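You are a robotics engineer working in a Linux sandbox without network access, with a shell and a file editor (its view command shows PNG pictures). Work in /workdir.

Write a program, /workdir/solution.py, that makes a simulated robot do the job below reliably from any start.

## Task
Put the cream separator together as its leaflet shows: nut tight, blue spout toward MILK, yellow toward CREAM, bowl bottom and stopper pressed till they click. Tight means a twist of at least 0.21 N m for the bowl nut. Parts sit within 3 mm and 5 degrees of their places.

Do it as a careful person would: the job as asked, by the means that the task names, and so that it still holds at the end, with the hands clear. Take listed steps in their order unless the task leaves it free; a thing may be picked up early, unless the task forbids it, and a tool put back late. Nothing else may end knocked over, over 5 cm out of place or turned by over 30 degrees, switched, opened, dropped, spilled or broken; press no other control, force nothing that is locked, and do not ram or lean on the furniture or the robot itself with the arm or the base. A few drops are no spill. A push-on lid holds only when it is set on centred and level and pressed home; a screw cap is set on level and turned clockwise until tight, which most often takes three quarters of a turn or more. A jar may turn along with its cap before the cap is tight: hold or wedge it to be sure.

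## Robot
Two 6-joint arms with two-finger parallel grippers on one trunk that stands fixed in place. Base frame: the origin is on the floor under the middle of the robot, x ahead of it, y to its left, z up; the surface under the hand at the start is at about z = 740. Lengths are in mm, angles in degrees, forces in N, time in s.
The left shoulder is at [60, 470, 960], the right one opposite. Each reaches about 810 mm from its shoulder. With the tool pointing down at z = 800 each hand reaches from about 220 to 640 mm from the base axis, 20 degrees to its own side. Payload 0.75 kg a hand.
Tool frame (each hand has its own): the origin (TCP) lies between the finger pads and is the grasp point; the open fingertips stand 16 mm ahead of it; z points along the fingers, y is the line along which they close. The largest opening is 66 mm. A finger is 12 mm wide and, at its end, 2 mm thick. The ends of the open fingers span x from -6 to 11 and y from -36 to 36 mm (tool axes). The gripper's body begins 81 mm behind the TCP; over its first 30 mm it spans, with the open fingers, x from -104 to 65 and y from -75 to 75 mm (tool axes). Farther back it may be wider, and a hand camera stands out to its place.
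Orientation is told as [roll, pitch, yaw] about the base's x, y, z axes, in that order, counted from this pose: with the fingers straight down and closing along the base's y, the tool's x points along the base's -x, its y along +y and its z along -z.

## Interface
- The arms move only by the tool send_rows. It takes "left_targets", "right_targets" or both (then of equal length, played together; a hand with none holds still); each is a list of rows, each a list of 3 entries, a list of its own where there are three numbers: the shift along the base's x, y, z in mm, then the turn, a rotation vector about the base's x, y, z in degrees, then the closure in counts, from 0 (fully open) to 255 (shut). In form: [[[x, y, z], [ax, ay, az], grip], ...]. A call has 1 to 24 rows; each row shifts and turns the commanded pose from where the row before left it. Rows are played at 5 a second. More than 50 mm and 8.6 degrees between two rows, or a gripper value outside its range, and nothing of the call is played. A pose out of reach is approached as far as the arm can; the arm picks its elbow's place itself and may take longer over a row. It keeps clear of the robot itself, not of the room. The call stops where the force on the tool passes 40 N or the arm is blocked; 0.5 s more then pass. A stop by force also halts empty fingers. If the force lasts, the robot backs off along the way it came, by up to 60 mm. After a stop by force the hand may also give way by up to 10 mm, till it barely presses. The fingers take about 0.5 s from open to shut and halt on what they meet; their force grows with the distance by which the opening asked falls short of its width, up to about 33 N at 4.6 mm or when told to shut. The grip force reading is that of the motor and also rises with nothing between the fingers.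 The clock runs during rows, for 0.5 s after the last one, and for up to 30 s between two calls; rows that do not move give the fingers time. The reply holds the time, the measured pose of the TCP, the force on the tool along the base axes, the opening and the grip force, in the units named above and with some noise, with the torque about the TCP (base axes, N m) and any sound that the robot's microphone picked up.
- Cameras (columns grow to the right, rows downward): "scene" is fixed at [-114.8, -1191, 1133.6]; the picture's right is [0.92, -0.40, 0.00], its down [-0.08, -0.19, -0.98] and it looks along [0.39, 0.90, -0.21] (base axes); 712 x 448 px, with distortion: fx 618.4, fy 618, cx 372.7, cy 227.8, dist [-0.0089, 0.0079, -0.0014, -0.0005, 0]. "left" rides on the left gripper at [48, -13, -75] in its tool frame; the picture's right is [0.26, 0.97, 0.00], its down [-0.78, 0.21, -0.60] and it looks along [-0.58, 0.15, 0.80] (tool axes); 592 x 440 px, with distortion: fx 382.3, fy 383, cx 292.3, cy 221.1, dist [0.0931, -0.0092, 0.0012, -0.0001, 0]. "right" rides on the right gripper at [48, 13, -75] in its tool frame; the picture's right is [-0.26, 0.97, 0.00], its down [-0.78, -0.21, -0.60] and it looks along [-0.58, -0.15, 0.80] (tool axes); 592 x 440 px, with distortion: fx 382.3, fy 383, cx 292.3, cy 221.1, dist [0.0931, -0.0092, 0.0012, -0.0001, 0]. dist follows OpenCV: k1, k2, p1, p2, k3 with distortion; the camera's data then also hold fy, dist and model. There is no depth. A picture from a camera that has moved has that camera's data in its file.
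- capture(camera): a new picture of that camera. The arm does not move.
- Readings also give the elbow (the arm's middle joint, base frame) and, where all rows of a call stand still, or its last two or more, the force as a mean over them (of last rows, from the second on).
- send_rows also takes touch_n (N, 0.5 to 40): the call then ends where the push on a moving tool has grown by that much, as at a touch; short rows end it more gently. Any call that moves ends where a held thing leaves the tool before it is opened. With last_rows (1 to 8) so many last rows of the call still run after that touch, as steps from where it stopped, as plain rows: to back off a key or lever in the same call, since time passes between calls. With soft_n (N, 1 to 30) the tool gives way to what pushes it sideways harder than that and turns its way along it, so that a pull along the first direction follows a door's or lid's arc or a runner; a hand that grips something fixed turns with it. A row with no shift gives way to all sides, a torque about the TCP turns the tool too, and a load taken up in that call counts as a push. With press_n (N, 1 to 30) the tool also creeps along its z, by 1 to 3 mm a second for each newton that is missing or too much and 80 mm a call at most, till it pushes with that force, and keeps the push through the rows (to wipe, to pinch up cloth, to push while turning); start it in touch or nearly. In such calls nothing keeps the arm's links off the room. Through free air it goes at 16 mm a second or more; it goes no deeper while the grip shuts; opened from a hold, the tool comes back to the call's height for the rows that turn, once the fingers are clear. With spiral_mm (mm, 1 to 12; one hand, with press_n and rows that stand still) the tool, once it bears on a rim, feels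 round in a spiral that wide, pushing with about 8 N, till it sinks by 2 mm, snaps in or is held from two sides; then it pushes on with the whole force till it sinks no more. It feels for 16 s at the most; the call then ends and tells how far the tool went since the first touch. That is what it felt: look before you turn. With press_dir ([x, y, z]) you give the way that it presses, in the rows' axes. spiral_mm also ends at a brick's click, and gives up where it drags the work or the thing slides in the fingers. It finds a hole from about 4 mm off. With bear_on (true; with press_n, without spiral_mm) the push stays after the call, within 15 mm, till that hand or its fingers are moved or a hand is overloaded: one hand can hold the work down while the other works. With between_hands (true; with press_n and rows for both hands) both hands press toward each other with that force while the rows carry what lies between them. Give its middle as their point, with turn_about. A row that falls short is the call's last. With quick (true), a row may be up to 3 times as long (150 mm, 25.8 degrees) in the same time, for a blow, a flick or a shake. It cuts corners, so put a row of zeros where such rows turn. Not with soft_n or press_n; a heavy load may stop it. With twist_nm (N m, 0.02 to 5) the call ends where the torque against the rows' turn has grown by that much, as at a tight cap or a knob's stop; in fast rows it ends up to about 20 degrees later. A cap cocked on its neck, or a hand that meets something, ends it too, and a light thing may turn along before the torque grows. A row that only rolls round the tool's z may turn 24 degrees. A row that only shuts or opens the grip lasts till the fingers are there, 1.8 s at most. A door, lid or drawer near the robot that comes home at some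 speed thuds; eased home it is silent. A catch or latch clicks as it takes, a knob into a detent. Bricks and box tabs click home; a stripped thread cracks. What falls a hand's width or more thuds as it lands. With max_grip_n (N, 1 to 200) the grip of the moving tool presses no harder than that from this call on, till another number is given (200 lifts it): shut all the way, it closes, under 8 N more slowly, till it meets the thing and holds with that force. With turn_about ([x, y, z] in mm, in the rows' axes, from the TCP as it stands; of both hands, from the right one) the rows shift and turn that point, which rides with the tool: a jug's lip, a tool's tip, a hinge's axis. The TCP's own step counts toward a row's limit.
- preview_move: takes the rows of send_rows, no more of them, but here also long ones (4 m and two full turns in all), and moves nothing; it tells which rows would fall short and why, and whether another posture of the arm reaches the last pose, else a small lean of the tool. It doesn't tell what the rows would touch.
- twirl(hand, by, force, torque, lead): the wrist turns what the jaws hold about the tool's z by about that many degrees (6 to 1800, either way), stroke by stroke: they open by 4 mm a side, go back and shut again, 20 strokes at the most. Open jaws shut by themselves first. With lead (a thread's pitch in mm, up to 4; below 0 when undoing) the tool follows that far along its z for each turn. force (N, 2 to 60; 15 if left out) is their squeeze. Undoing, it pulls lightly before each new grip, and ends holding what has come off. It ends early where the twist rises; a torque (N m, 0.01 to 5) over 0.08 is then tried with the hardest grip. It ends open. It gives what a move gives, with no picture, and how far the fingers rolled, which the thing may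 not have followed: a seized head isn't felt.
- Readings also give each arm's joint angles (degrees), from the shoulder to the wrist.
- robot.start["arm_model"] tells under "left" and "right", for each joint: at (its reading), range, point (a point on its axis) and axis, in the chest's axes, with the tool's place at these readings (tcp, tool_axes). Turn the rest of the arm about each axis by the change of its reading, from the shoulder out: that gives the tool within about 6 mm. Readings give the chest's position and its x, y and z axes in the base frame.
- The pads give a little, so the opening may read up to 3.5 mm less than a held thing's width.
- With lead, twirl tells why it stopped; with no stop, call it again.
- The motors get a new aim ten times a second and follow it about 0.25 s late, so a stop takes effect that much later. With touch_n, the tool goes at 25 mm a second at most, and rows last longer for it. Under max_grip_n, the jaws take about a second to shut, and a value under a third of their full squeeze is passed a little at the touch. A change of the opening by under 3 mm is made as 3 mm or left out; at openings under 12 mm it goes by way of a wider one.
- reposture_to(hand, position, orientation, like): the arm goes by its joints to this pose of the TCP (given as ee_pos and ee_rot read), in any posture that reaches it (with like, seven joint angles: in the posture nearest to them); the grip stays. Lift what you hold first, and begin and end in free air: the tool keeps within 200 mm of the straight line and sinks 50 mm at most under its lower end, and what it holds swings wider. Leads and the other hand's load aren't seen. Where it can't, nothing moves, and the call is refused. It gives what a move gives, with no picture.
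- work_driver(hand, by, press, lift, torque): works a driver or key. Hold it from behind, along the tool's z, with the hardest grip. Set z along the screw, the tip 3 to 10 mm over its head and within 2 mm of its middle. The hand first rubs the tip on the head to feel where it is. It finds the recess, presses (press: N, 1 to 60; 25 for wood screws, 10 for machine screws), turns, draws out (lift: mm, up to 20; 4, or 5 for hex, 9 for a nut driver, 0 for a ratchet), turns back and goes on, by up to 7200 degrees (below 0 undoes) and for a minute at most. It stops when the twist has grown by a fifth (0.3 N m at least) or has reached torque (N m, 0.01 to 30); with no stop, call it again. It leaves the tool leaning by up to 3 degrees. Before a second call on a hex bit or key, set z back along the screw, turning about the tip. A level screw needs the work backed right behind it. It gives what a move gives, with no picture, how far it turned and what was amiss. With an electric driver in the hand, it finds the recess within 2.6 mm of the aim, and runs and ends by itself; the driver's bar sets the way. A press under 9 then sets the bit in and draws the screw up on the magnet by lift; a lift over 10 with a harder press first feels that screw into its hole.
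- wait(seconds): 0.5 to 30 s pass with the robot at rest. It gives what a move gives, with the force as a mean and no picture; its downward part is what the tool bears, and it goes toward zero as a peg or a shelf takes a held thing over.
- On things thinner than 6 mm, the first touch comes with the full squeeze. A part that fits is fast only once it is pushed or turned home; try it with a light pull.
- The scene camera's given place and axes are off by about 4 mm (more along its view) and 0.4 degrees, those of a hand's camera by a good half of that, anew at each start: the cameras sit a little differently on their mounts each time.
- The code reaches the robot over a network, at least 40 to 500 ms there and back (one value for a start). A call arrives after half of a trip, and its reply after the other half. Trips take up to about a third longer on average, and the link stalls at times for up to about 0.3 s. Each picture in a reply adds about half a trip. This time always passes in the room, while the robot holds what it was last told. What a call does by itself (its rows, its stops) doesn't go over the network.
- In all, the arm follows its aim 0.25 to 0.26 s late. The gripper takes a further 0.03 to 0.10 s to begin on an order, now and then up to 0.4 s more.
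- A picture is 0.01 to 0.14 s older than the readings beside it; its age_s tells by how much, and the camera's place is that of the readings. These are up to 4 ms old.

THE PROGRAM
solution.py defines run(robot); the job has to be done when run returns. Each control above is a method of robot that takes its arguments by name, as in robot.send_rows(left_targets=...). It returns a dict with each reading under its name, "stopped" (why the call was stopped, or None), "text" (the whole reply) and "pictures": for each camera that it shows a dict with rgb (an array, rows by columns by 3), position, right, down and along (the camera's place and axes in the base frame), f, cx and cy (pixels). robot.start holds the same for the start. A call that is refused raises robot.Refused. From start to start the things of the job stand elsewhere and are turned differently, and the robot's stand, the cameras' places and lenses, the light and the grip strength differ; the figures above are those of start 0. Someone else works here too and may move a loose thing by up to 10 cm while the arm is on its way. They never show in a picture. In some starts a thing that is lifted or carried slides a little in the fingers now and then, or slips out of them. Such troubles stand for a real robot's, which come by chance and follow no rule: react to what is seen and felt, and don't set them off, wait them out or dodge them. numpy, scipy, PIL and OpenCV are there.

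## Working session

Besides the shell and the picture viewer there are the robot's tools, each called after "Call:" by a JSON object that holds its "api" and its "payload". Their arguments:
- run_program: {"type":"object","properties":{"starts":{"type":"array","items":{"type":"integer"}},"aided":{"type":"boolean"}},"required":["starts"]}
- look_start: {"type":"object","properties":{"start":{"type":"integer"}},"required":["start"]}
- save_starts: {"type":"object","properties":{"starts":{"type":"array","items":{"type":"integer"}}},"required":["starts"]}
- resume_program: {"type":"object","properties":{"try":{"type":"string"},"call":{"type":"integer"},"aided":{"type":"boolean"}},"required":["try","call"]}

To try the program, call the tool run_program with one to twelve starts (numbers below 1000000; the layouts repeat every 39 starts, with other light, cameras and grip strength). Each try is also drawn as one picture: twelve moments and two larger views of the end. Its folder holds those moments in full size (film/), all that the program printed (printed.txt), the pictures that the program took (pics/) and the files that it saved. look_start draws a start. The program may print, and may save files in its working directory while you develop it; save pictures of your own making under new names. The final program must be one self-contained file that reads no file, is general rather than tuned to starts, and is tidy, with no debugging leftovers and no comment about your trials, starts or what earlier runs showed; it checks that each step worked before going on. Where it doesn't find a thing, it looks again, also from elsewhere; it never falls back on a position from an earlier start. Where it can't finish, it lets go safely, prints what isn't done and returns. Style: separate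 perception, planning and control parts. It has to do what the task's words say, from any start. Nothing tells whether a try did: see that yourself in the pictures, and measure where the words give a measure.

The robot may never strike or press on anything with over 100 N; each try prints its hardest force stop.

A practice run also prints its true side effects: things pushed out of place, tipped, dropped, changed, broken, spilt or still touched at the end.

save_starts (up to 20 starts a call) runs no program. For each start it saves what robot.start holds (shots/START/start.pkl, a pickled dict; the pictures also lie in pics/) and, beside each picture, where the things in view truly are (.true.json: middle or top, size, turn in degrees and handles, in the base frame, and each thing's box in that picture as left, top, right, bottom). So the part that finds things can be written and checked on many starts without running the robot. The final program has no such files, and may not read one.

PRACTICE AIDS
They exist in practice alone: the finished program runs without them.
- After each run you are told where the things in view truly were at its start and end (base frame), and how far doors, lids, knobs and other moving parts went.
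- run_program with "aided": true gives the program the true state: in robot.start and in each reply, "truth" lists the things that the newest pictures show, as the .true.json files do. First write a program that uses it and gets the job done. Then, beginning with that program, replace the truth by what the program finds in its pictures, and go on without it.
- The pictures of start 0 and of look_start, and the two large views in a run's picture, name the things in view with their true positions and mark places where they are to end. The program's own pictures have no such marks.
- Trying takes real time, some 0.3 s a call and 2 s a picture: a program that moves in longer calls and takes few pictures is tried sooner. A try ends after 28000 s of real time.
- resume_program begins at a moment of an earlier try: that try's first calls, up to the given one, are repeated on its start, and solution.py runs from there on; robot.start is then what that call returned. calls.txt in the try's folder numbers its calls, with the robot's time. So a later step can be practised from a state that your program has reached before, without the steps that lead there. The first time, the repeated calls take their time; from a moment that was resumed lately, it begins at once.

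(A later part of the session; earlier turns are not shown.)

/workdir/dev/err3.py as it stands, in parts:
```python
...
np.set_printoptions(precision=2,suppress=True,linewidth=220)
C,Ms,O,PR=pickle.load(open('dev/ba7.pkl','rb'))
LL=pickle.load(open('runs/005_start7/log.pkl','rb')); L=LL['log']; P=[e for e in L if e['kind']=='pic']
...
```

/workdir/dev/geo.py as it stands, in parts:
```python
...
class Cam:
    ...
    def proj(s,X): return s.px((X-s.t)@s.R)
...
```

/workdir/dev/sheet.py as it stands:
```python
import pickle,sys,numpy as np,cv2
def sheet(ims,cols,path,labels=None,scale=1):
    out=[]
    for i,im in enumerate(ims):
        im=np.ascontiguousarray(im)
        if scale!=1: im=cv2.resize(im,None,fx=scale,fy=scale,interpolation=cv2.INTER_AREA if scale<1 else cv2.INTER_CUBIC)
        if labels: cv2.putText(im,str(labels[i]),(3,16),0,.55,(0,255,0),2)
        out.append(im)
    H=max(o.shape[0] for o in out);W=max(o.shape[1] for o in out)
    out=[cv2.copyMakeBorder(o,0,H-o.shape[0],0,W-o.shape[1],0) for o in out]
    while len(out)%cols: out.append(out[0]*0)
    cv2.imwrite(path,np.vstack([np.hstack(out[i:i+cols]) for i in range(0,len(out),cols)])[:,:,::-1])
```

Call:
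{"api": "run_program", "payload": {"starts": [39,40,44,47,52,55,59,63], "aided": true}}

```text
start 39: the program ran to its end; ended at 39 s after 27 calls; force stops 0; side effects: none; picture: runs/007_start39/film.png
truly, at the start (base frame, mm): rubber ring middle [272.0, 305.0, 751.0], turned -81.0 degrees; steel disc middle [456.0, 379.0, 751.0], turned 152.0 degrees; steel disc middle [385.0, 261.0, 751.0], turned -90.0 degrees; steel disc middle [636.0, 286.0, 751.0], turned 32.0 degrees; brass top disc middle [496.0, 257.0, 751.0], turned 28.0 degrees; bowl hood middle [540.0, 8.0, 772.0], turned -6.0 degrees; blue milk spout middle [279.0, -182.0, 772.0], turned 94.0 degrees; yellow cream spout middle [489.0, -175.0, 766.0], turned -7.0 degrees; float chamber middle [286.0, -364.0, 759.0], turned -61.0 degrees; orange float middle [630.0, -311.0, 752.0], turned -43.0 degrees; milk can middle [468.0, -335.0, 779.0], turned -80.0 degrees; bowl bottom middle [400.0, 118.0, 786.0], turned -177.0 degrees; bowl nut middle [253.0, 65.0, 747.0], turned 67.0 degrees; can stopper middle [448.0, -88.0, 750.0], turned -121.0 degrees; ring rest middle [272.0, 305.0, 744.0], turned -81.0 degrees; stopper holder middle [260.0, 0.0, 751.0], turned -90.0 degrees
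truly, at the end (base frame, mm): rubber ring middle [272.0, 305.0, 751.0], turned -81.0 degrees; steel disc middle [456.0, 379.0, 751.0], turned 152.0 degrees; steel disc middle [385.0, 261.0, 751.0], turned -90.0 degrees; steel disc middle [636.0, 286.0, 751.0], turned 32.0 degrees; brass top disc middle [496.0, 257.0, 751.0], turned 28.0 degrees; bowl hood middle [540.0, 8.0, 772.0], turned -6.0 degrees; blue milk spout middle [279.0, -182.0, 772.0], turned 94.0 degrees; yellow cream spout middle [489.0, -175.0, 766.0], turned -7.0 degrees; float chamber middle [286.0, -364.0, 759.0], turned -61.0 degrees; orange float middle [630.0, -311.0, 752.0], turned -43.0 degrees; milk can middle [468.0, -335.0, 779.0], turned -80.0 degrees; bowl bottom middle [400.0, 118.0, 786.0], turned -177.0 degrees; bowl nut middle [253.0, 65.0, 747.0], turned 67.0 degrees; ring rest middle [272.0, 305.0, 744.0], turned -81.0 degrees
readable

start 40: the program ran to its end; ended at 38 s after 27 calls; force stops 0; side effects: none; picture: runs/007_start40/film.png
truly, at the start (base frame, mm): rubber ring middle [291.0, 261.0, 751.0], turned -113.0 degrees; steel disc middle [389.0, 78.0, 751.0], turned -94.0 degrees; steel disc middle [441.0, 229.0, 751.0], turned -64.0 degrees; steel disc middle [450.0, 368.0, 751.0], turned -52.0 degrees; brass top disc middle [563.0, 320.0, 751.0], turned -23.0 degrees; bowl hood middle [554.0, 161.0, 772.0], turned -99.0 degrees; blue milk spout middle [288.0, -218.0, 772.0], turned 87.0 degrees; yellow cream spout middle [474.0, -184.0, 766.0], turned -88.0 degrees; float chamber middle [307.0, -399.0, 759.0], turned 69.0 degrees; orange float middle [581.0, -224.0, 752.0], turned -99.0 degrees; milk can middle [624.0, -383.0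, 779.0], turned 136.0 degrees; bowl bottom middle [280.0, 82.0, 786.0], turned -90.0 degrees; bowl nut middle [358.0, 9.0, 747.0], turned 97.0 degrees; can stopper middle [564.0, -46.0, 751.0], turned -63.0 degrees; stopper holder middle [260.0, -50.0, 751.0], turned -90.0 degrees; ring rest middle [291.0, 261.0, 744.0], turned -113.0 degrees
truly, at the end (base frame, mm): rubber ring middle [291.0, 261.0, 751.0], turned -113.0 degrees; steel disc middle [389.0, 78.0, 751.0], turned -94.0 degrees; steel disc middle [441.0, 229.0, 751.0], turned -64.0 degrees; steel disc middle [450.0, 368.0, 751.0], turned -52.0 degrees; brass top disc middle [563.0, 320.0, 751.0], turned -23.0 degrees; bowl hood middle [554.0, 161.0, 772.0], turned -99.0 degrees; blue milk spout middle [288.0, -218.0, 772.0], turned 87.0 degrees; yellow cream spout middle [474.0, -184.0, 766.0], turned -88.0 degrees; float chamber middle [307.0, -399.0, 759.0], turned 69.0 degrees; milk can middle [624.0, -383.0, 779.0], turned 136.0 degrees; bowl bottom middle [280.0, 82.0, 786.0], turned -90.0 degrees; bowl nut middle [358.0, 9.0, 747.0], turned 97.0 degrees; can stopper middle [564.0, -46.0, 751.0], turned -63.0 degrees; ring rest middle [291.0, 261.0, 744.0], turned -113.0 degrees
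readable

start 44: the program ran to its end; ended at 42 s after 27 calls; force stops 0; side effects: none; picture: runs/007_start44/film.png
truly, at the start (base frame, mm): rubber ring middle [272.0, 225.0, 751.0], turned -86.0 degrees; steel disc middle [548.0, -48.0, 751.0], turned -29.0 degrees; steel disc middle [259.0, 331.0, 751.0], turned -175.0 degrees; steel disc middle [392.0, 187.0, 751.0], turned -4.0 degrees; brass top disc middle [599.0, 266.0, 751.0], turned 177.0 degrees; bowl hood middle [501.0, 128.0, 772.0], turned -85.0 degrees; blue milk spout middle [290.0, -234.0, 772.0], turned 90.0 degrees; yellow cream spout middle [435.0, -216.0, 766.0], turned -83.0 degrees; float chamber middle [500.0, -405.0, 759.0], turned -170.0 degrees; orange float middle [570.0, -209.0, 752.0], turned 98.0 degrees; milk can middle [683.0, -358.0, 779.0], turned -170.0 degrees; bowl bottom middle [253.0, 98.0, 786.0], turned -92.0 degrees; bowl nut middle [287.0, -117.0, 747.0], turned 131.0 degrees; can stopper middle [378.0, 18.0, 750.0], turned -75.0 degrees; ring rest middle [272.0, 225.0, 744.0], turned -86.0 degrees; stopper holder middle [260.0, -50.0, 751.0], turned -90.0 degrees
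truly, at the end (base frame, mm): rubber ring middle [272.0, 225.0, 751.0], turned -86.0 degrees; steel disc middle [548.0, -48.0, 751.0], turned -29.0 degrees; steel disc middle [259.0, 331.0, 751.0], turned -175.0 degrees; steel disc middle [392.0, 187.0, 751.0], turned -4.0 degrees; brass top disc middle [599.0, 266.0, 751.0], turned 177.0 degrees; bowl hood middle [501.0, 128.0, 772.0], turned -85.0 degrees; blue milk spout middle [290.0, -234.0, 772.0], turned 90.0 degrees; yellow cream spout middle [435.0, -216.0, 766.0], turned -83.0 degrees; float chamber middle [500.0, -405.0, 759.0], turned -170.0 degrees; orange float middle [570.0, -209.0, 752.0], turned 98.0 degrees; milk can middle [683.0, -358.0, 779.0], turned -170.0 degrees; bowl bottom middle [253.0, 98.0, 786.0], turned -92.0 degrees; bowl nut middle [287.0, -117.0, 747.0], turned 131.0 degrees; can stopper middle [378.0, 18.0, 750.0], turned -75.0 degrees; ring rest middle [272.0, 225.0, 744.0], turned -86.0 degrees
readable

start 47: the program ran to its end; ended at 40 s after 27 calls; force stops 0; side effects: none; picture: runs/007_start47/film.png
truly, at the start (base frame, mm): rubber ring middle [311.0, 189.0, 751.0], turned -108.0 degrees; steel disc middle [617.0, -105.0, 751.0], turned 83.0 degrees; steel disc middle [456.0, 192.0, 751.0], turned 175.0 degrees; steel disc middle [433.0, 345.0, 751.0], turned -91.0 degrees; brass top disc middle [523.0, 283.0, 751.0], turned -103.0 degrees; bowl hood middle [583.0, 117.0, 772.0], turned -163.0 degrees; blue milk spout middle [307.0, -198.0, 772.0], turned 89.0 degrees; yellow cream spout middle [481.0, -219.0, 766.0], turned -78.0 degrees; float chamber middle [342.0, -401.0, 759.0], turned -77.0 degrees; orange float middle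 [607.0, -287.0, 752.0], turned 136.0 degrees; milk can middle [568.0, -439.0, 779.0], turned -32.0 degrees; bowl bottom middle [409.0, 52.0, 786.0], turned 106.0 degrees; bowl nut middle [618.0, 327.0, 747.0], turned 143.0 degrees; can stopper middle [613.0, 16.0, 750.0], turned 79.0 degrees; stopper holder middle [310.0, -50.0, 751.0], turned -90.0 degrees; ring rest middle [311.0, 189.0, 744.0], turned -108.0 degrees
truly, at the end (base frame, mm): rubber ring middle [311.0, 189.0, 751.0], turned -108.0 degrees; steel disc middle [617.0, -105.0, 751.0], turned 83.0 degrees; steel disc middle [456.0, 192.0, 751.0], turned 175.0 degrees; steel disc middle [433.0, 345.0, 751.0], turned -91.0 degrees; brass top disc middle [523.0, 283.0, 751.0], turned -103.0 degrees; bowl hood middle [583.0, 117.0, 772.0], turned -163.0 degrees; blue milk spout middle [307.0, -198.0, 772.0], turned 89.0 degrees; yellow cream spout middle [481.0, -219.0, 766.0], turned -78.0 degrees; float chamber middle [342.0, -401.0, 759.0], turned -77.0 degrees; orange float middle [607.0, -287.0, 752.0], turned 136.0 degrees; milk can middle [568.0, -439.0, 779.0], turned -32.0 degrees; bowl bottom middle [409.0, 52.0, 786.0], turned 106.0 degrees; bowl nut middle [618.0, 327.0, 747.0], turned 143.0 degrees; can stopper middle [613.0, 16.0, 750.0], turned 79.0 degrees; ring rest middle [311.0, 189.0, 744.0], turned -108.0 degrees
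readable

start 52: the program ran to its end; ended at 39 s after 27 calls; force stops 0; side effects: none; picture: runs/007_start52/film.png
truly, at the start (base frame, mm): rubber ring middle [280.0, 289.0, 751.0], turned -72.0 degrees; steel disc middle [393.0, 128.0, 751.0], turned -71.0 degrees; steel disc middle [404.0, 241.0, 751.0], turned -98.0 degrees; steel disc middle [726.0, 295.0, 751.0], turned -11.0 degrees; brass top disc middle [488.0, 368.0, 751.0], turned -121.0 degrees; bowl hood middle [516.0, 179.0, 772.0], turned 21.0 degrees; blue milk spout middle [324.0, -135.0, 772.0], turned 79.0 degrees; yellow cream spout middle [505.0, -171.0, 766.0], turned 147.0 degrees; float chamber middle [324.0, -307.0, 759.0], turned -96.0 degrees; orange float middle [517.0, 60.0, 752.0], turned -88.0 degrees; milk can middle [480.0, -357.0, 779.0], turned -167.0 degrees; bowl bottom middle [284.0, 98.0, 786.0], turned -98.0 degrees; bowl nut middle [385.0, 325.0, 747.0], turned -180.0 degrees; can stopper middle [593.0, -51.0, 750.0], turned -9.0 degrees; stopper holder middle [260.0, 0.0, 751.0], turned -90.0 degrees; ring rest middle [280.0, 289.0, 744.0], turned -72.0 degrees
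truly, at the end (base frame, mm): rubber ring middle [280.0, 289.0, 751.0], turned -72.0 degrees; steel disc middle [393.0, 128.0, 751.0], turned -71.0 degrees; steel disc middle [404.0, 241.0, 751.0], turned -98.0 degrees; steel disc middle [726.0, 295.0, 751.0], turned -11.0 degrees; brass top disc middle [488.0, 368.0, 751.0], turned -121.0 degrees; bowl hood middle [516.0, 179.0, 772.0], turned 21.0 degrees; blue milk spout middle [324.0, -135.0, 772.0], turned 79.0 degrees; yellow cream spout middle [505.0, -171.0, 766.0], turned 147.0 degrees; float chamber middle [324.0, -307.0, 759.0], turned -96.0 degrees; orange float middle [517.0, 60.0, 752.0], turned -88.0 degrees; milk can middle [480.0, -357.0, 779.0], turned -167.0 degrees; bowl bottom middle [284.0, 98.0, 786.0], turned -98.0 degrees; bowl nut middle [385.0, 325.0, 747.0], turned -180.0 degrees; can stopper middle [593.0, -51.0, 750.0], turned -9.0 degrees; ring rest middle [280.0, 289.0, 744.0], turned -72.0 degrees
readable

start 55: the program ran to its end; ended at 44 s after 27 calls; force stops 0; side effects: none; picture: runs/007_start55/film.png
truly, at the start (base frame, mm): rubber ring middle [343.0, -1.0, 751.0], turned -63.0 degrees; steel disc middle [601.0, -256.0, 751.0], turned -172.0 degrees; steel disc middle [467.0, 85.0, 751.0], turned -76.0 degrees; steel disc middle [332.0, 141.0, 751.0], turned -18.0 degrees; brass top disc middle [592.0, 125.0, 751.0], turned -93.0 degrees; bowl hood middle [582.0, -63.0, 772.0], turned 97.0 degrees; blue milk spout middle [362.0, -433.0, 772.0], turned 87.0 degrees; yellow cream spout middle [591.0, -429.0, 766.0], turned -87.0 degrees; float chamber middle [327.0, -601.0, 759.0], turned -109.0 degrees; orange float middle [608.0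, -166.0, 752.0], turned 143.0 degrees; milk can middle [554.0, -607.0, 779.0], turned -175.0 degrees; bowl bottom middle [475.0, -101.0, 786.0], turned -90.0 degrees; bowl nut middle [294.0, -133.0, 747.0], turned -90.0 degrees; can stopper middle [338.0, -184.0, 750.0], turned -88.0 degrees; stopper holder middle [310.0, -250.0, 751.0], turned -90.0 degrees; ring rest middle [343.0, -1.0, 744.0], turned -63.0 degrees
truly, at the end (base frame, mm): rubber ring middle [343.0, -1.0, 751.0], turned -63.0 degrees; steel disc middle [601.0, -256.0, 751.0], turned -172.0 degrees; steel disc middle [467.0, 85.0, 751.0], turned -76.0 degrees; steel disc middle [332.0, 141.0, 751.0], turned -18.0 degrees; brass top disc middle [592.0, 125.0, 751.0], turned -93.0 degrees; bowl hood middle [582.0, -63.0, 772.0], turned 97.0 degrees; blue milk spout middle [362.0, -433.0, 772.0], turned 87.0 degrees; yellow cream spout middle [591.0, -429.0, 766.0], turned -87.0 degrees; float chamber middle [327.0, -601.0, 759.0], turned -109.0 degrees; orange float middle [608.0, -166.0, 752.0], turned 143.0 degrees; milk can middle [554.0, -607.0, 779.0], turned -175.0 degrees; bowl bottom middle [475.0, -101.0, 786.0], turned -90.0 degrees; bowl nut middle [294.0, -133.0, 747.0], turned -90.0 degrees; can stopper middle [338.0, -184.0, 750.0], turned -88.0 degrees; stopper holder middle [310.0, -250.0, 751.0], turned -90.0 degrees
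readable

start 59: the program ran to its end; ended at 42 s after 27 calls; force stops 0; side effects: none; picture: runs/007_start59/film.png
truly, at the start (base frame, mm): rubber ring middle [249.0, -30.0, 751.0], turned -91.0 degrees; steel disc middle [407.0, -189.0, 751.0], turned -117.0 degrees; steel disc middle [402.0, -55.0, 751.0], turned -64.0 degrees; steel disc middle [256.0, 90.0, 751.0], turned -96.0 degrees; brass top disc middle [439.0, 69.0, 751.0], turned 180.0 degrees; bowl hood middle [613.0, 13.0, 772.0], turned 6.0 degrees; blue milk spout middle [296.0, -459.0, 772.0], turned 92.0 degrees; yellow cream spout middle [473.0, -470.0, 766.0], turned 9.0 degrees; float chamber middle [335.0, -631.0, 759.0], turned -99.0 degrees; orange float middle [566.0, -347.0, 752.0], turned 153.0 degrees; milk can middle [493.0, -651.0, 779.0], turned 13.0 degrees; bowl bottom middle [291.0, -191.0, 786.0], turned -103.0 degrees; bowl nut middle [546.0, -167.0, 747.0], turned 71.0 degrees; can stopper middle [484.0, -390.0, 751.0], turned 119.0 degrees; ring rest middle [249.0, -30.0, 744.0], turned -91.0 degrees; stopper holder middle [260.0, -300.0, 751.0], turned -90.0 degrees
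truly, at the end (base frame, mm): rubber ring middle [249.0, -30.0, 751.0], turned -91.0 degrees; steel disc middle [407.0, -189.0, 751.0], turned -117.0 degrees; steel disc middle [402.0, -55.0, 751.0], turned -64.0 degrees; steel disc middle [256.0, 90.0, 751.0], turned -96.0 degrees; brass top disc middle [439.0, 69.0, 751.0], turned 180.0 degrees; bowl hood middle [613.0, 13.0, 772.0], turned 6.0 degrees; blue milk spout middle [296.0, -459.0, 772.0], turned 92.0 degrees; yellow cream spout middle [473.0, -470.0, 766.0], turned 9.0 degrees; float chamber middle [335.0, -631.0, 759.0], turned -99.0 degrees; orange float middle [566.0, -347.0, 752.0], turned 153.0 degrees; milk can middle [493.0, -651.0, 779.0], turned 13.0 degrees; bowl bottom middle [291.0, -191.0, 786.0], turned -103.0 degrees; bowl nut middle [546.0, -167.0, 747.0], turned 71.0 degrees; can stopper middle [484.0, -390.0, 751.0], turned 119.0 degrees; stopper holder middle [260.0, -300.0, 751.0], turned -90.0 degrees
readable

start 63: the program ran to its end; ended at 42 s after 27 calls; force stops 0; side effects: none; picture: runs/007_start63/film.png
truly, at the start (base frame, mm): rubber ring middle [322.0, 226.0, 751.0], turned -93.0 degrees; steel disc middle [428.0, 38.0, 751.0], turned -89.0 degrees; steel disc middle [589.0, -9.0, 751.0], turned 25.0 degrees; steel disc middle [593.0, 130.0, 751.0], turned 9.0 degrees; brass top disc middle [704.0, 336.0, 751.0], turned -166.0 degrees; bowl hood middle [451.0, 179.0, 772.0], turned -164.0 degrees; blue milk spout middle [340.0, -234.0, 772.0], turned 90.0 degrees; yellow cream spout middle [506.0, -219.0, 766.0], turned -81.0 degrees; float chamber middle [365.0, -411.0, 759.0], turned 63.0 degrees; orange float middle [631.0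, -181.0, 752.0], turned -53.0 degrees; milk can middle [642.0, -409.0, 779.0], turned 2.0 degrees; bowl bottom middle [303.0, 69.0, 786.0], turned -93.0 degrees; bowl nut middle [577.0, 246.0, 747.0], turned 29.0 degrees; can stopper middle [362.0, -81.0, 750.0], turned -171.0 degrees; ring rest middle [322.0, 226.0, 744.0], turned -93.0 degrees; stopper holder middle [310.0, -50.0, 751.0], turned -90.0 degrees
truly, at the end (base frame, mm): rubber ring middle [322.0, 226.0, 751.0], turned -93.0 degrees; steel disc middle [428.0, 38.0, 751.0], turned -89.0 degrees; steel disc middle [589.0, -9.0, 751.0], turned 25.0 degrees; steel disc middle [593.0, 130.0, 751.0], turned 9.0 degrees; brass top disc middle [704.0, 336.0, 751.0], turned -166.0 degrees; bowl hood middle [451.0, 179.0, 772.0], turned -164.0 degrees; blue milk spout middle [340.0, -234.0, 772.0], turned 90.0 degrees; yellow cream spout middle [506.0, -219.0, 766.0], turned -81.0 degrees; float chamber middle [365.0, -411.0, 759.0], turned 63.0 degrees; orange float middle [631.0, -181.0, 752.0], turned -53.0 degrees; milk can middle [642.0, -409.0, 779.0], turned 2.0 degrees; bowl bottom middle [303.0, 69.0, 786.0], turned -93.0 degrees; bowl nut middle [577.0, 246.0, 747.0], turned 29.0 degrees; can stopper middle [362.0, -81.0, 750.0], turned -171.0 degrees; ring rest middle [322.0, 226.0, 744.0], turned -93.0 degrees
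readable
```

```bash
cd /workdir
python3 - <<'EOF'
import sys; sys.path.insert(0,'dev')
from sheet import *
np.set_printoptions(precision=2,suppress=True,linewidth=220)
for s in(39,40,44,47,52,55,59,63):
    L=pickle.load(open(f'runs/007_start{s}/log.pkl','rb'))['log']
    E=np.array([e['err'] for e in L]); E[:,3:]*=57.3
    print(s,np.abs(E).mean(0),L[6]['band']*57.3,L[-1]['band']*57.3,[e['stop'] for e in L if e['stop']],round(min(e['room'] for e in L)*57.3))
L=pickle.load(open(f'runs/007_start52/log.pkl','rb'))['log']
sheet([e['pic']['rgb'][::-1,::-1] for e in L],4,'pics/a.png',scale=.7)
EOF
```

```text
39 [0.95 1.12 2.57 0.46 0.44 0.23] [0.28 0.61 0.37 0.09 0.24 0.22] [0.25 0.67 0.43 0.09 0.24 0.21] [] 26
40 [1.32 0.85 3.37 0.45 0.49 0.32] [0.32 0.63 0.33 0.09 0.19 0.23] [0.29 0.69 0.48 0.09 0.25 0.24] [] 26
44 [1.1  0.75 3.55 0.41 0.5  0.22] [0.27 0.58 0.36 0.09 0.19 0.17] [0.22 0.67 0.47 0.09 0.21 0.21] [] 26
47 [0.65 0.95 3.53 0.47 0.55 0.29] [0.27 0.65 0.43 0.09 0.17 0.18] [0.17 0.53 0.35 0.09 0.21 0.19] [] 25
52 [0.82 1.12 3.33 0.45 0.47 0.25] [0.3  0.62 0.43 0.09 0.23 0.19] [0.27 0.85 0.66 0.09 0.36 0.2 ] [] 25
55 [1.04 1.1  3.19 0.46 0.49 0.33] [0.28 0.72 0.39 0.09 0.33 0.16] [0.29 0.8  0.44 0.09 0.33 0.17] [] 26
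59 [1.26 2.02 3.04 0.46 0.47 0.42] [0.34 0.78 0.46 0.09 0.28 0.26] [0.27 0.64 0.34 0.09 0.16 0.17] [] 25
63 [1.13 0.8  2.94 0.35 0.45 0.27] [0.34 0.69 0.47 0.09 0.24 0.24] [0.27 0.81 0.45 0.09 0.31 0.21] [] 25
```

View /workdir/pics/a.png

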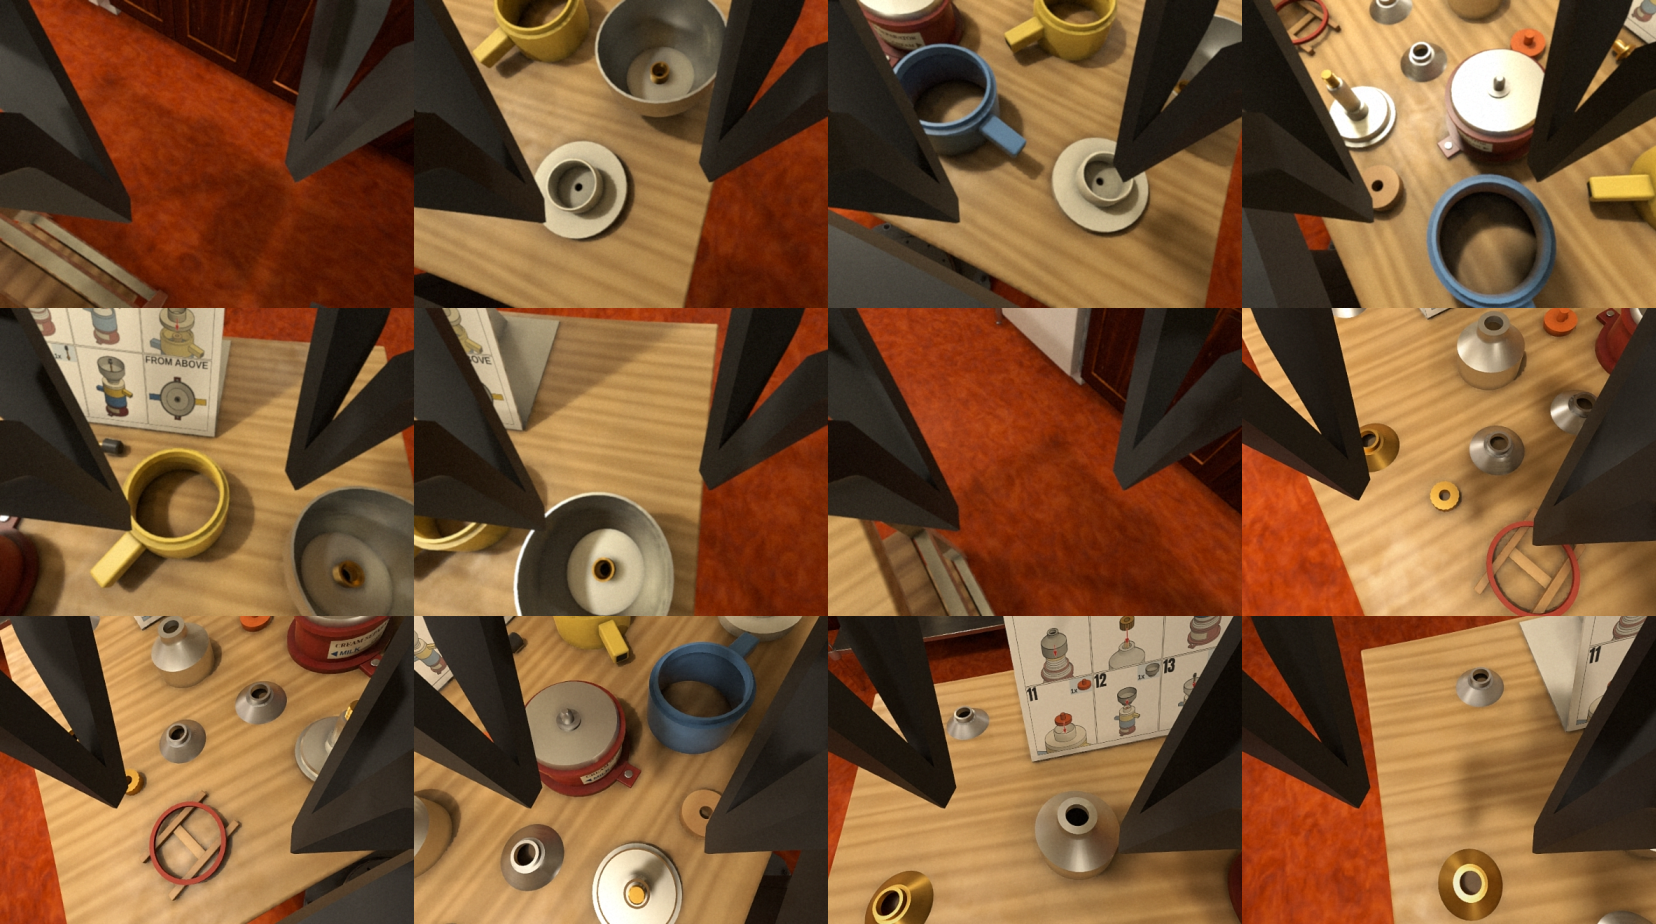

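```bash
cd /workdir; cat > dev/rect.py <<'EOF'
import sys; sys.path.insert(0,'dev')
from sheet import *; from geo import *
C,Ms,O,PR=pickle.load(open('dev/ba7.pkl','rb'))
def rect(c,o,u,v,ur,vr,s=4):
    a=np.arange(ur[0],ur[1],1/s); b=np.arange(vr[1],vr[0],-1/s); A,B=np.meshgrid(a,b)
    im=cv2.remap(c.rgb,c.proj(o+A[...,None]*u+B[...,None]*v).astype(np.float32),None,cv2.INTER_CUBIC)
    for x in range(-200,200,10):
        for y in range(-200,200,10):
            if ur[0]<=x<ur[1] and vr[0]<y<=vr[1]:
                p=(int((x-ur[0])*s),int((vr[1]-y)*s)); cv2.circle(im,p,1,(0,255,255),-1)
                if y==vr[1]//10*10: cv2.putText(im,str(x),(p[0],p[1]+12),0,.35,(0,255,0),1)
                if x==-(-ur[0]//10)*10: cv2.putText(im,str(y),p,0,.35,(0,255,0),1)
    return im
ob={n:o for n,o in O}; ims=[]; Z=np.array([0,0,1.])
def d(a): return np.array([np.cos(np.radians(a)),np.sin(np.radians(a)),0])
st=np.array([477,7,750.7])
for i in(25,): 
    u=d(-45); n=C[i].t-st; v=np.cross(n,u); v/=np.linalg.norm(v); ims.append(rect(C[i],st,u,v,(-60,60),(-30,30),5))
for n,a,i,z in(('blue',279,3,45),('yellow',270,3,36)):
    ims.append(rect(C[i],ob[n]+[0,0,z],d(a),d(a+90),(10,130),(-30,30),5))
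for n,a,i in(('blue',279,4),('yellow',270,4)):
    ims.append(rect(C[i],ob[n]+11*d(a-90),d(a),Z,(10,130),(0,70),5))
ims.append(rect(C[25],ob['base']+[0,0,5],d(180),d(270),(10,130),(-30,30),5))
ims.append(rect(C[27],ob['base']+[0,0,5],d(180),d(270),(10,130),(-30,30),5))
ims.append(rect(C[29],ob['ring'],d(-97),d(-7),(-60,60),(-35,35),5))
sheet(ims,3,'pics/a.png')
EOF
python3 dev/rect.py
```

```text
(no output)
```

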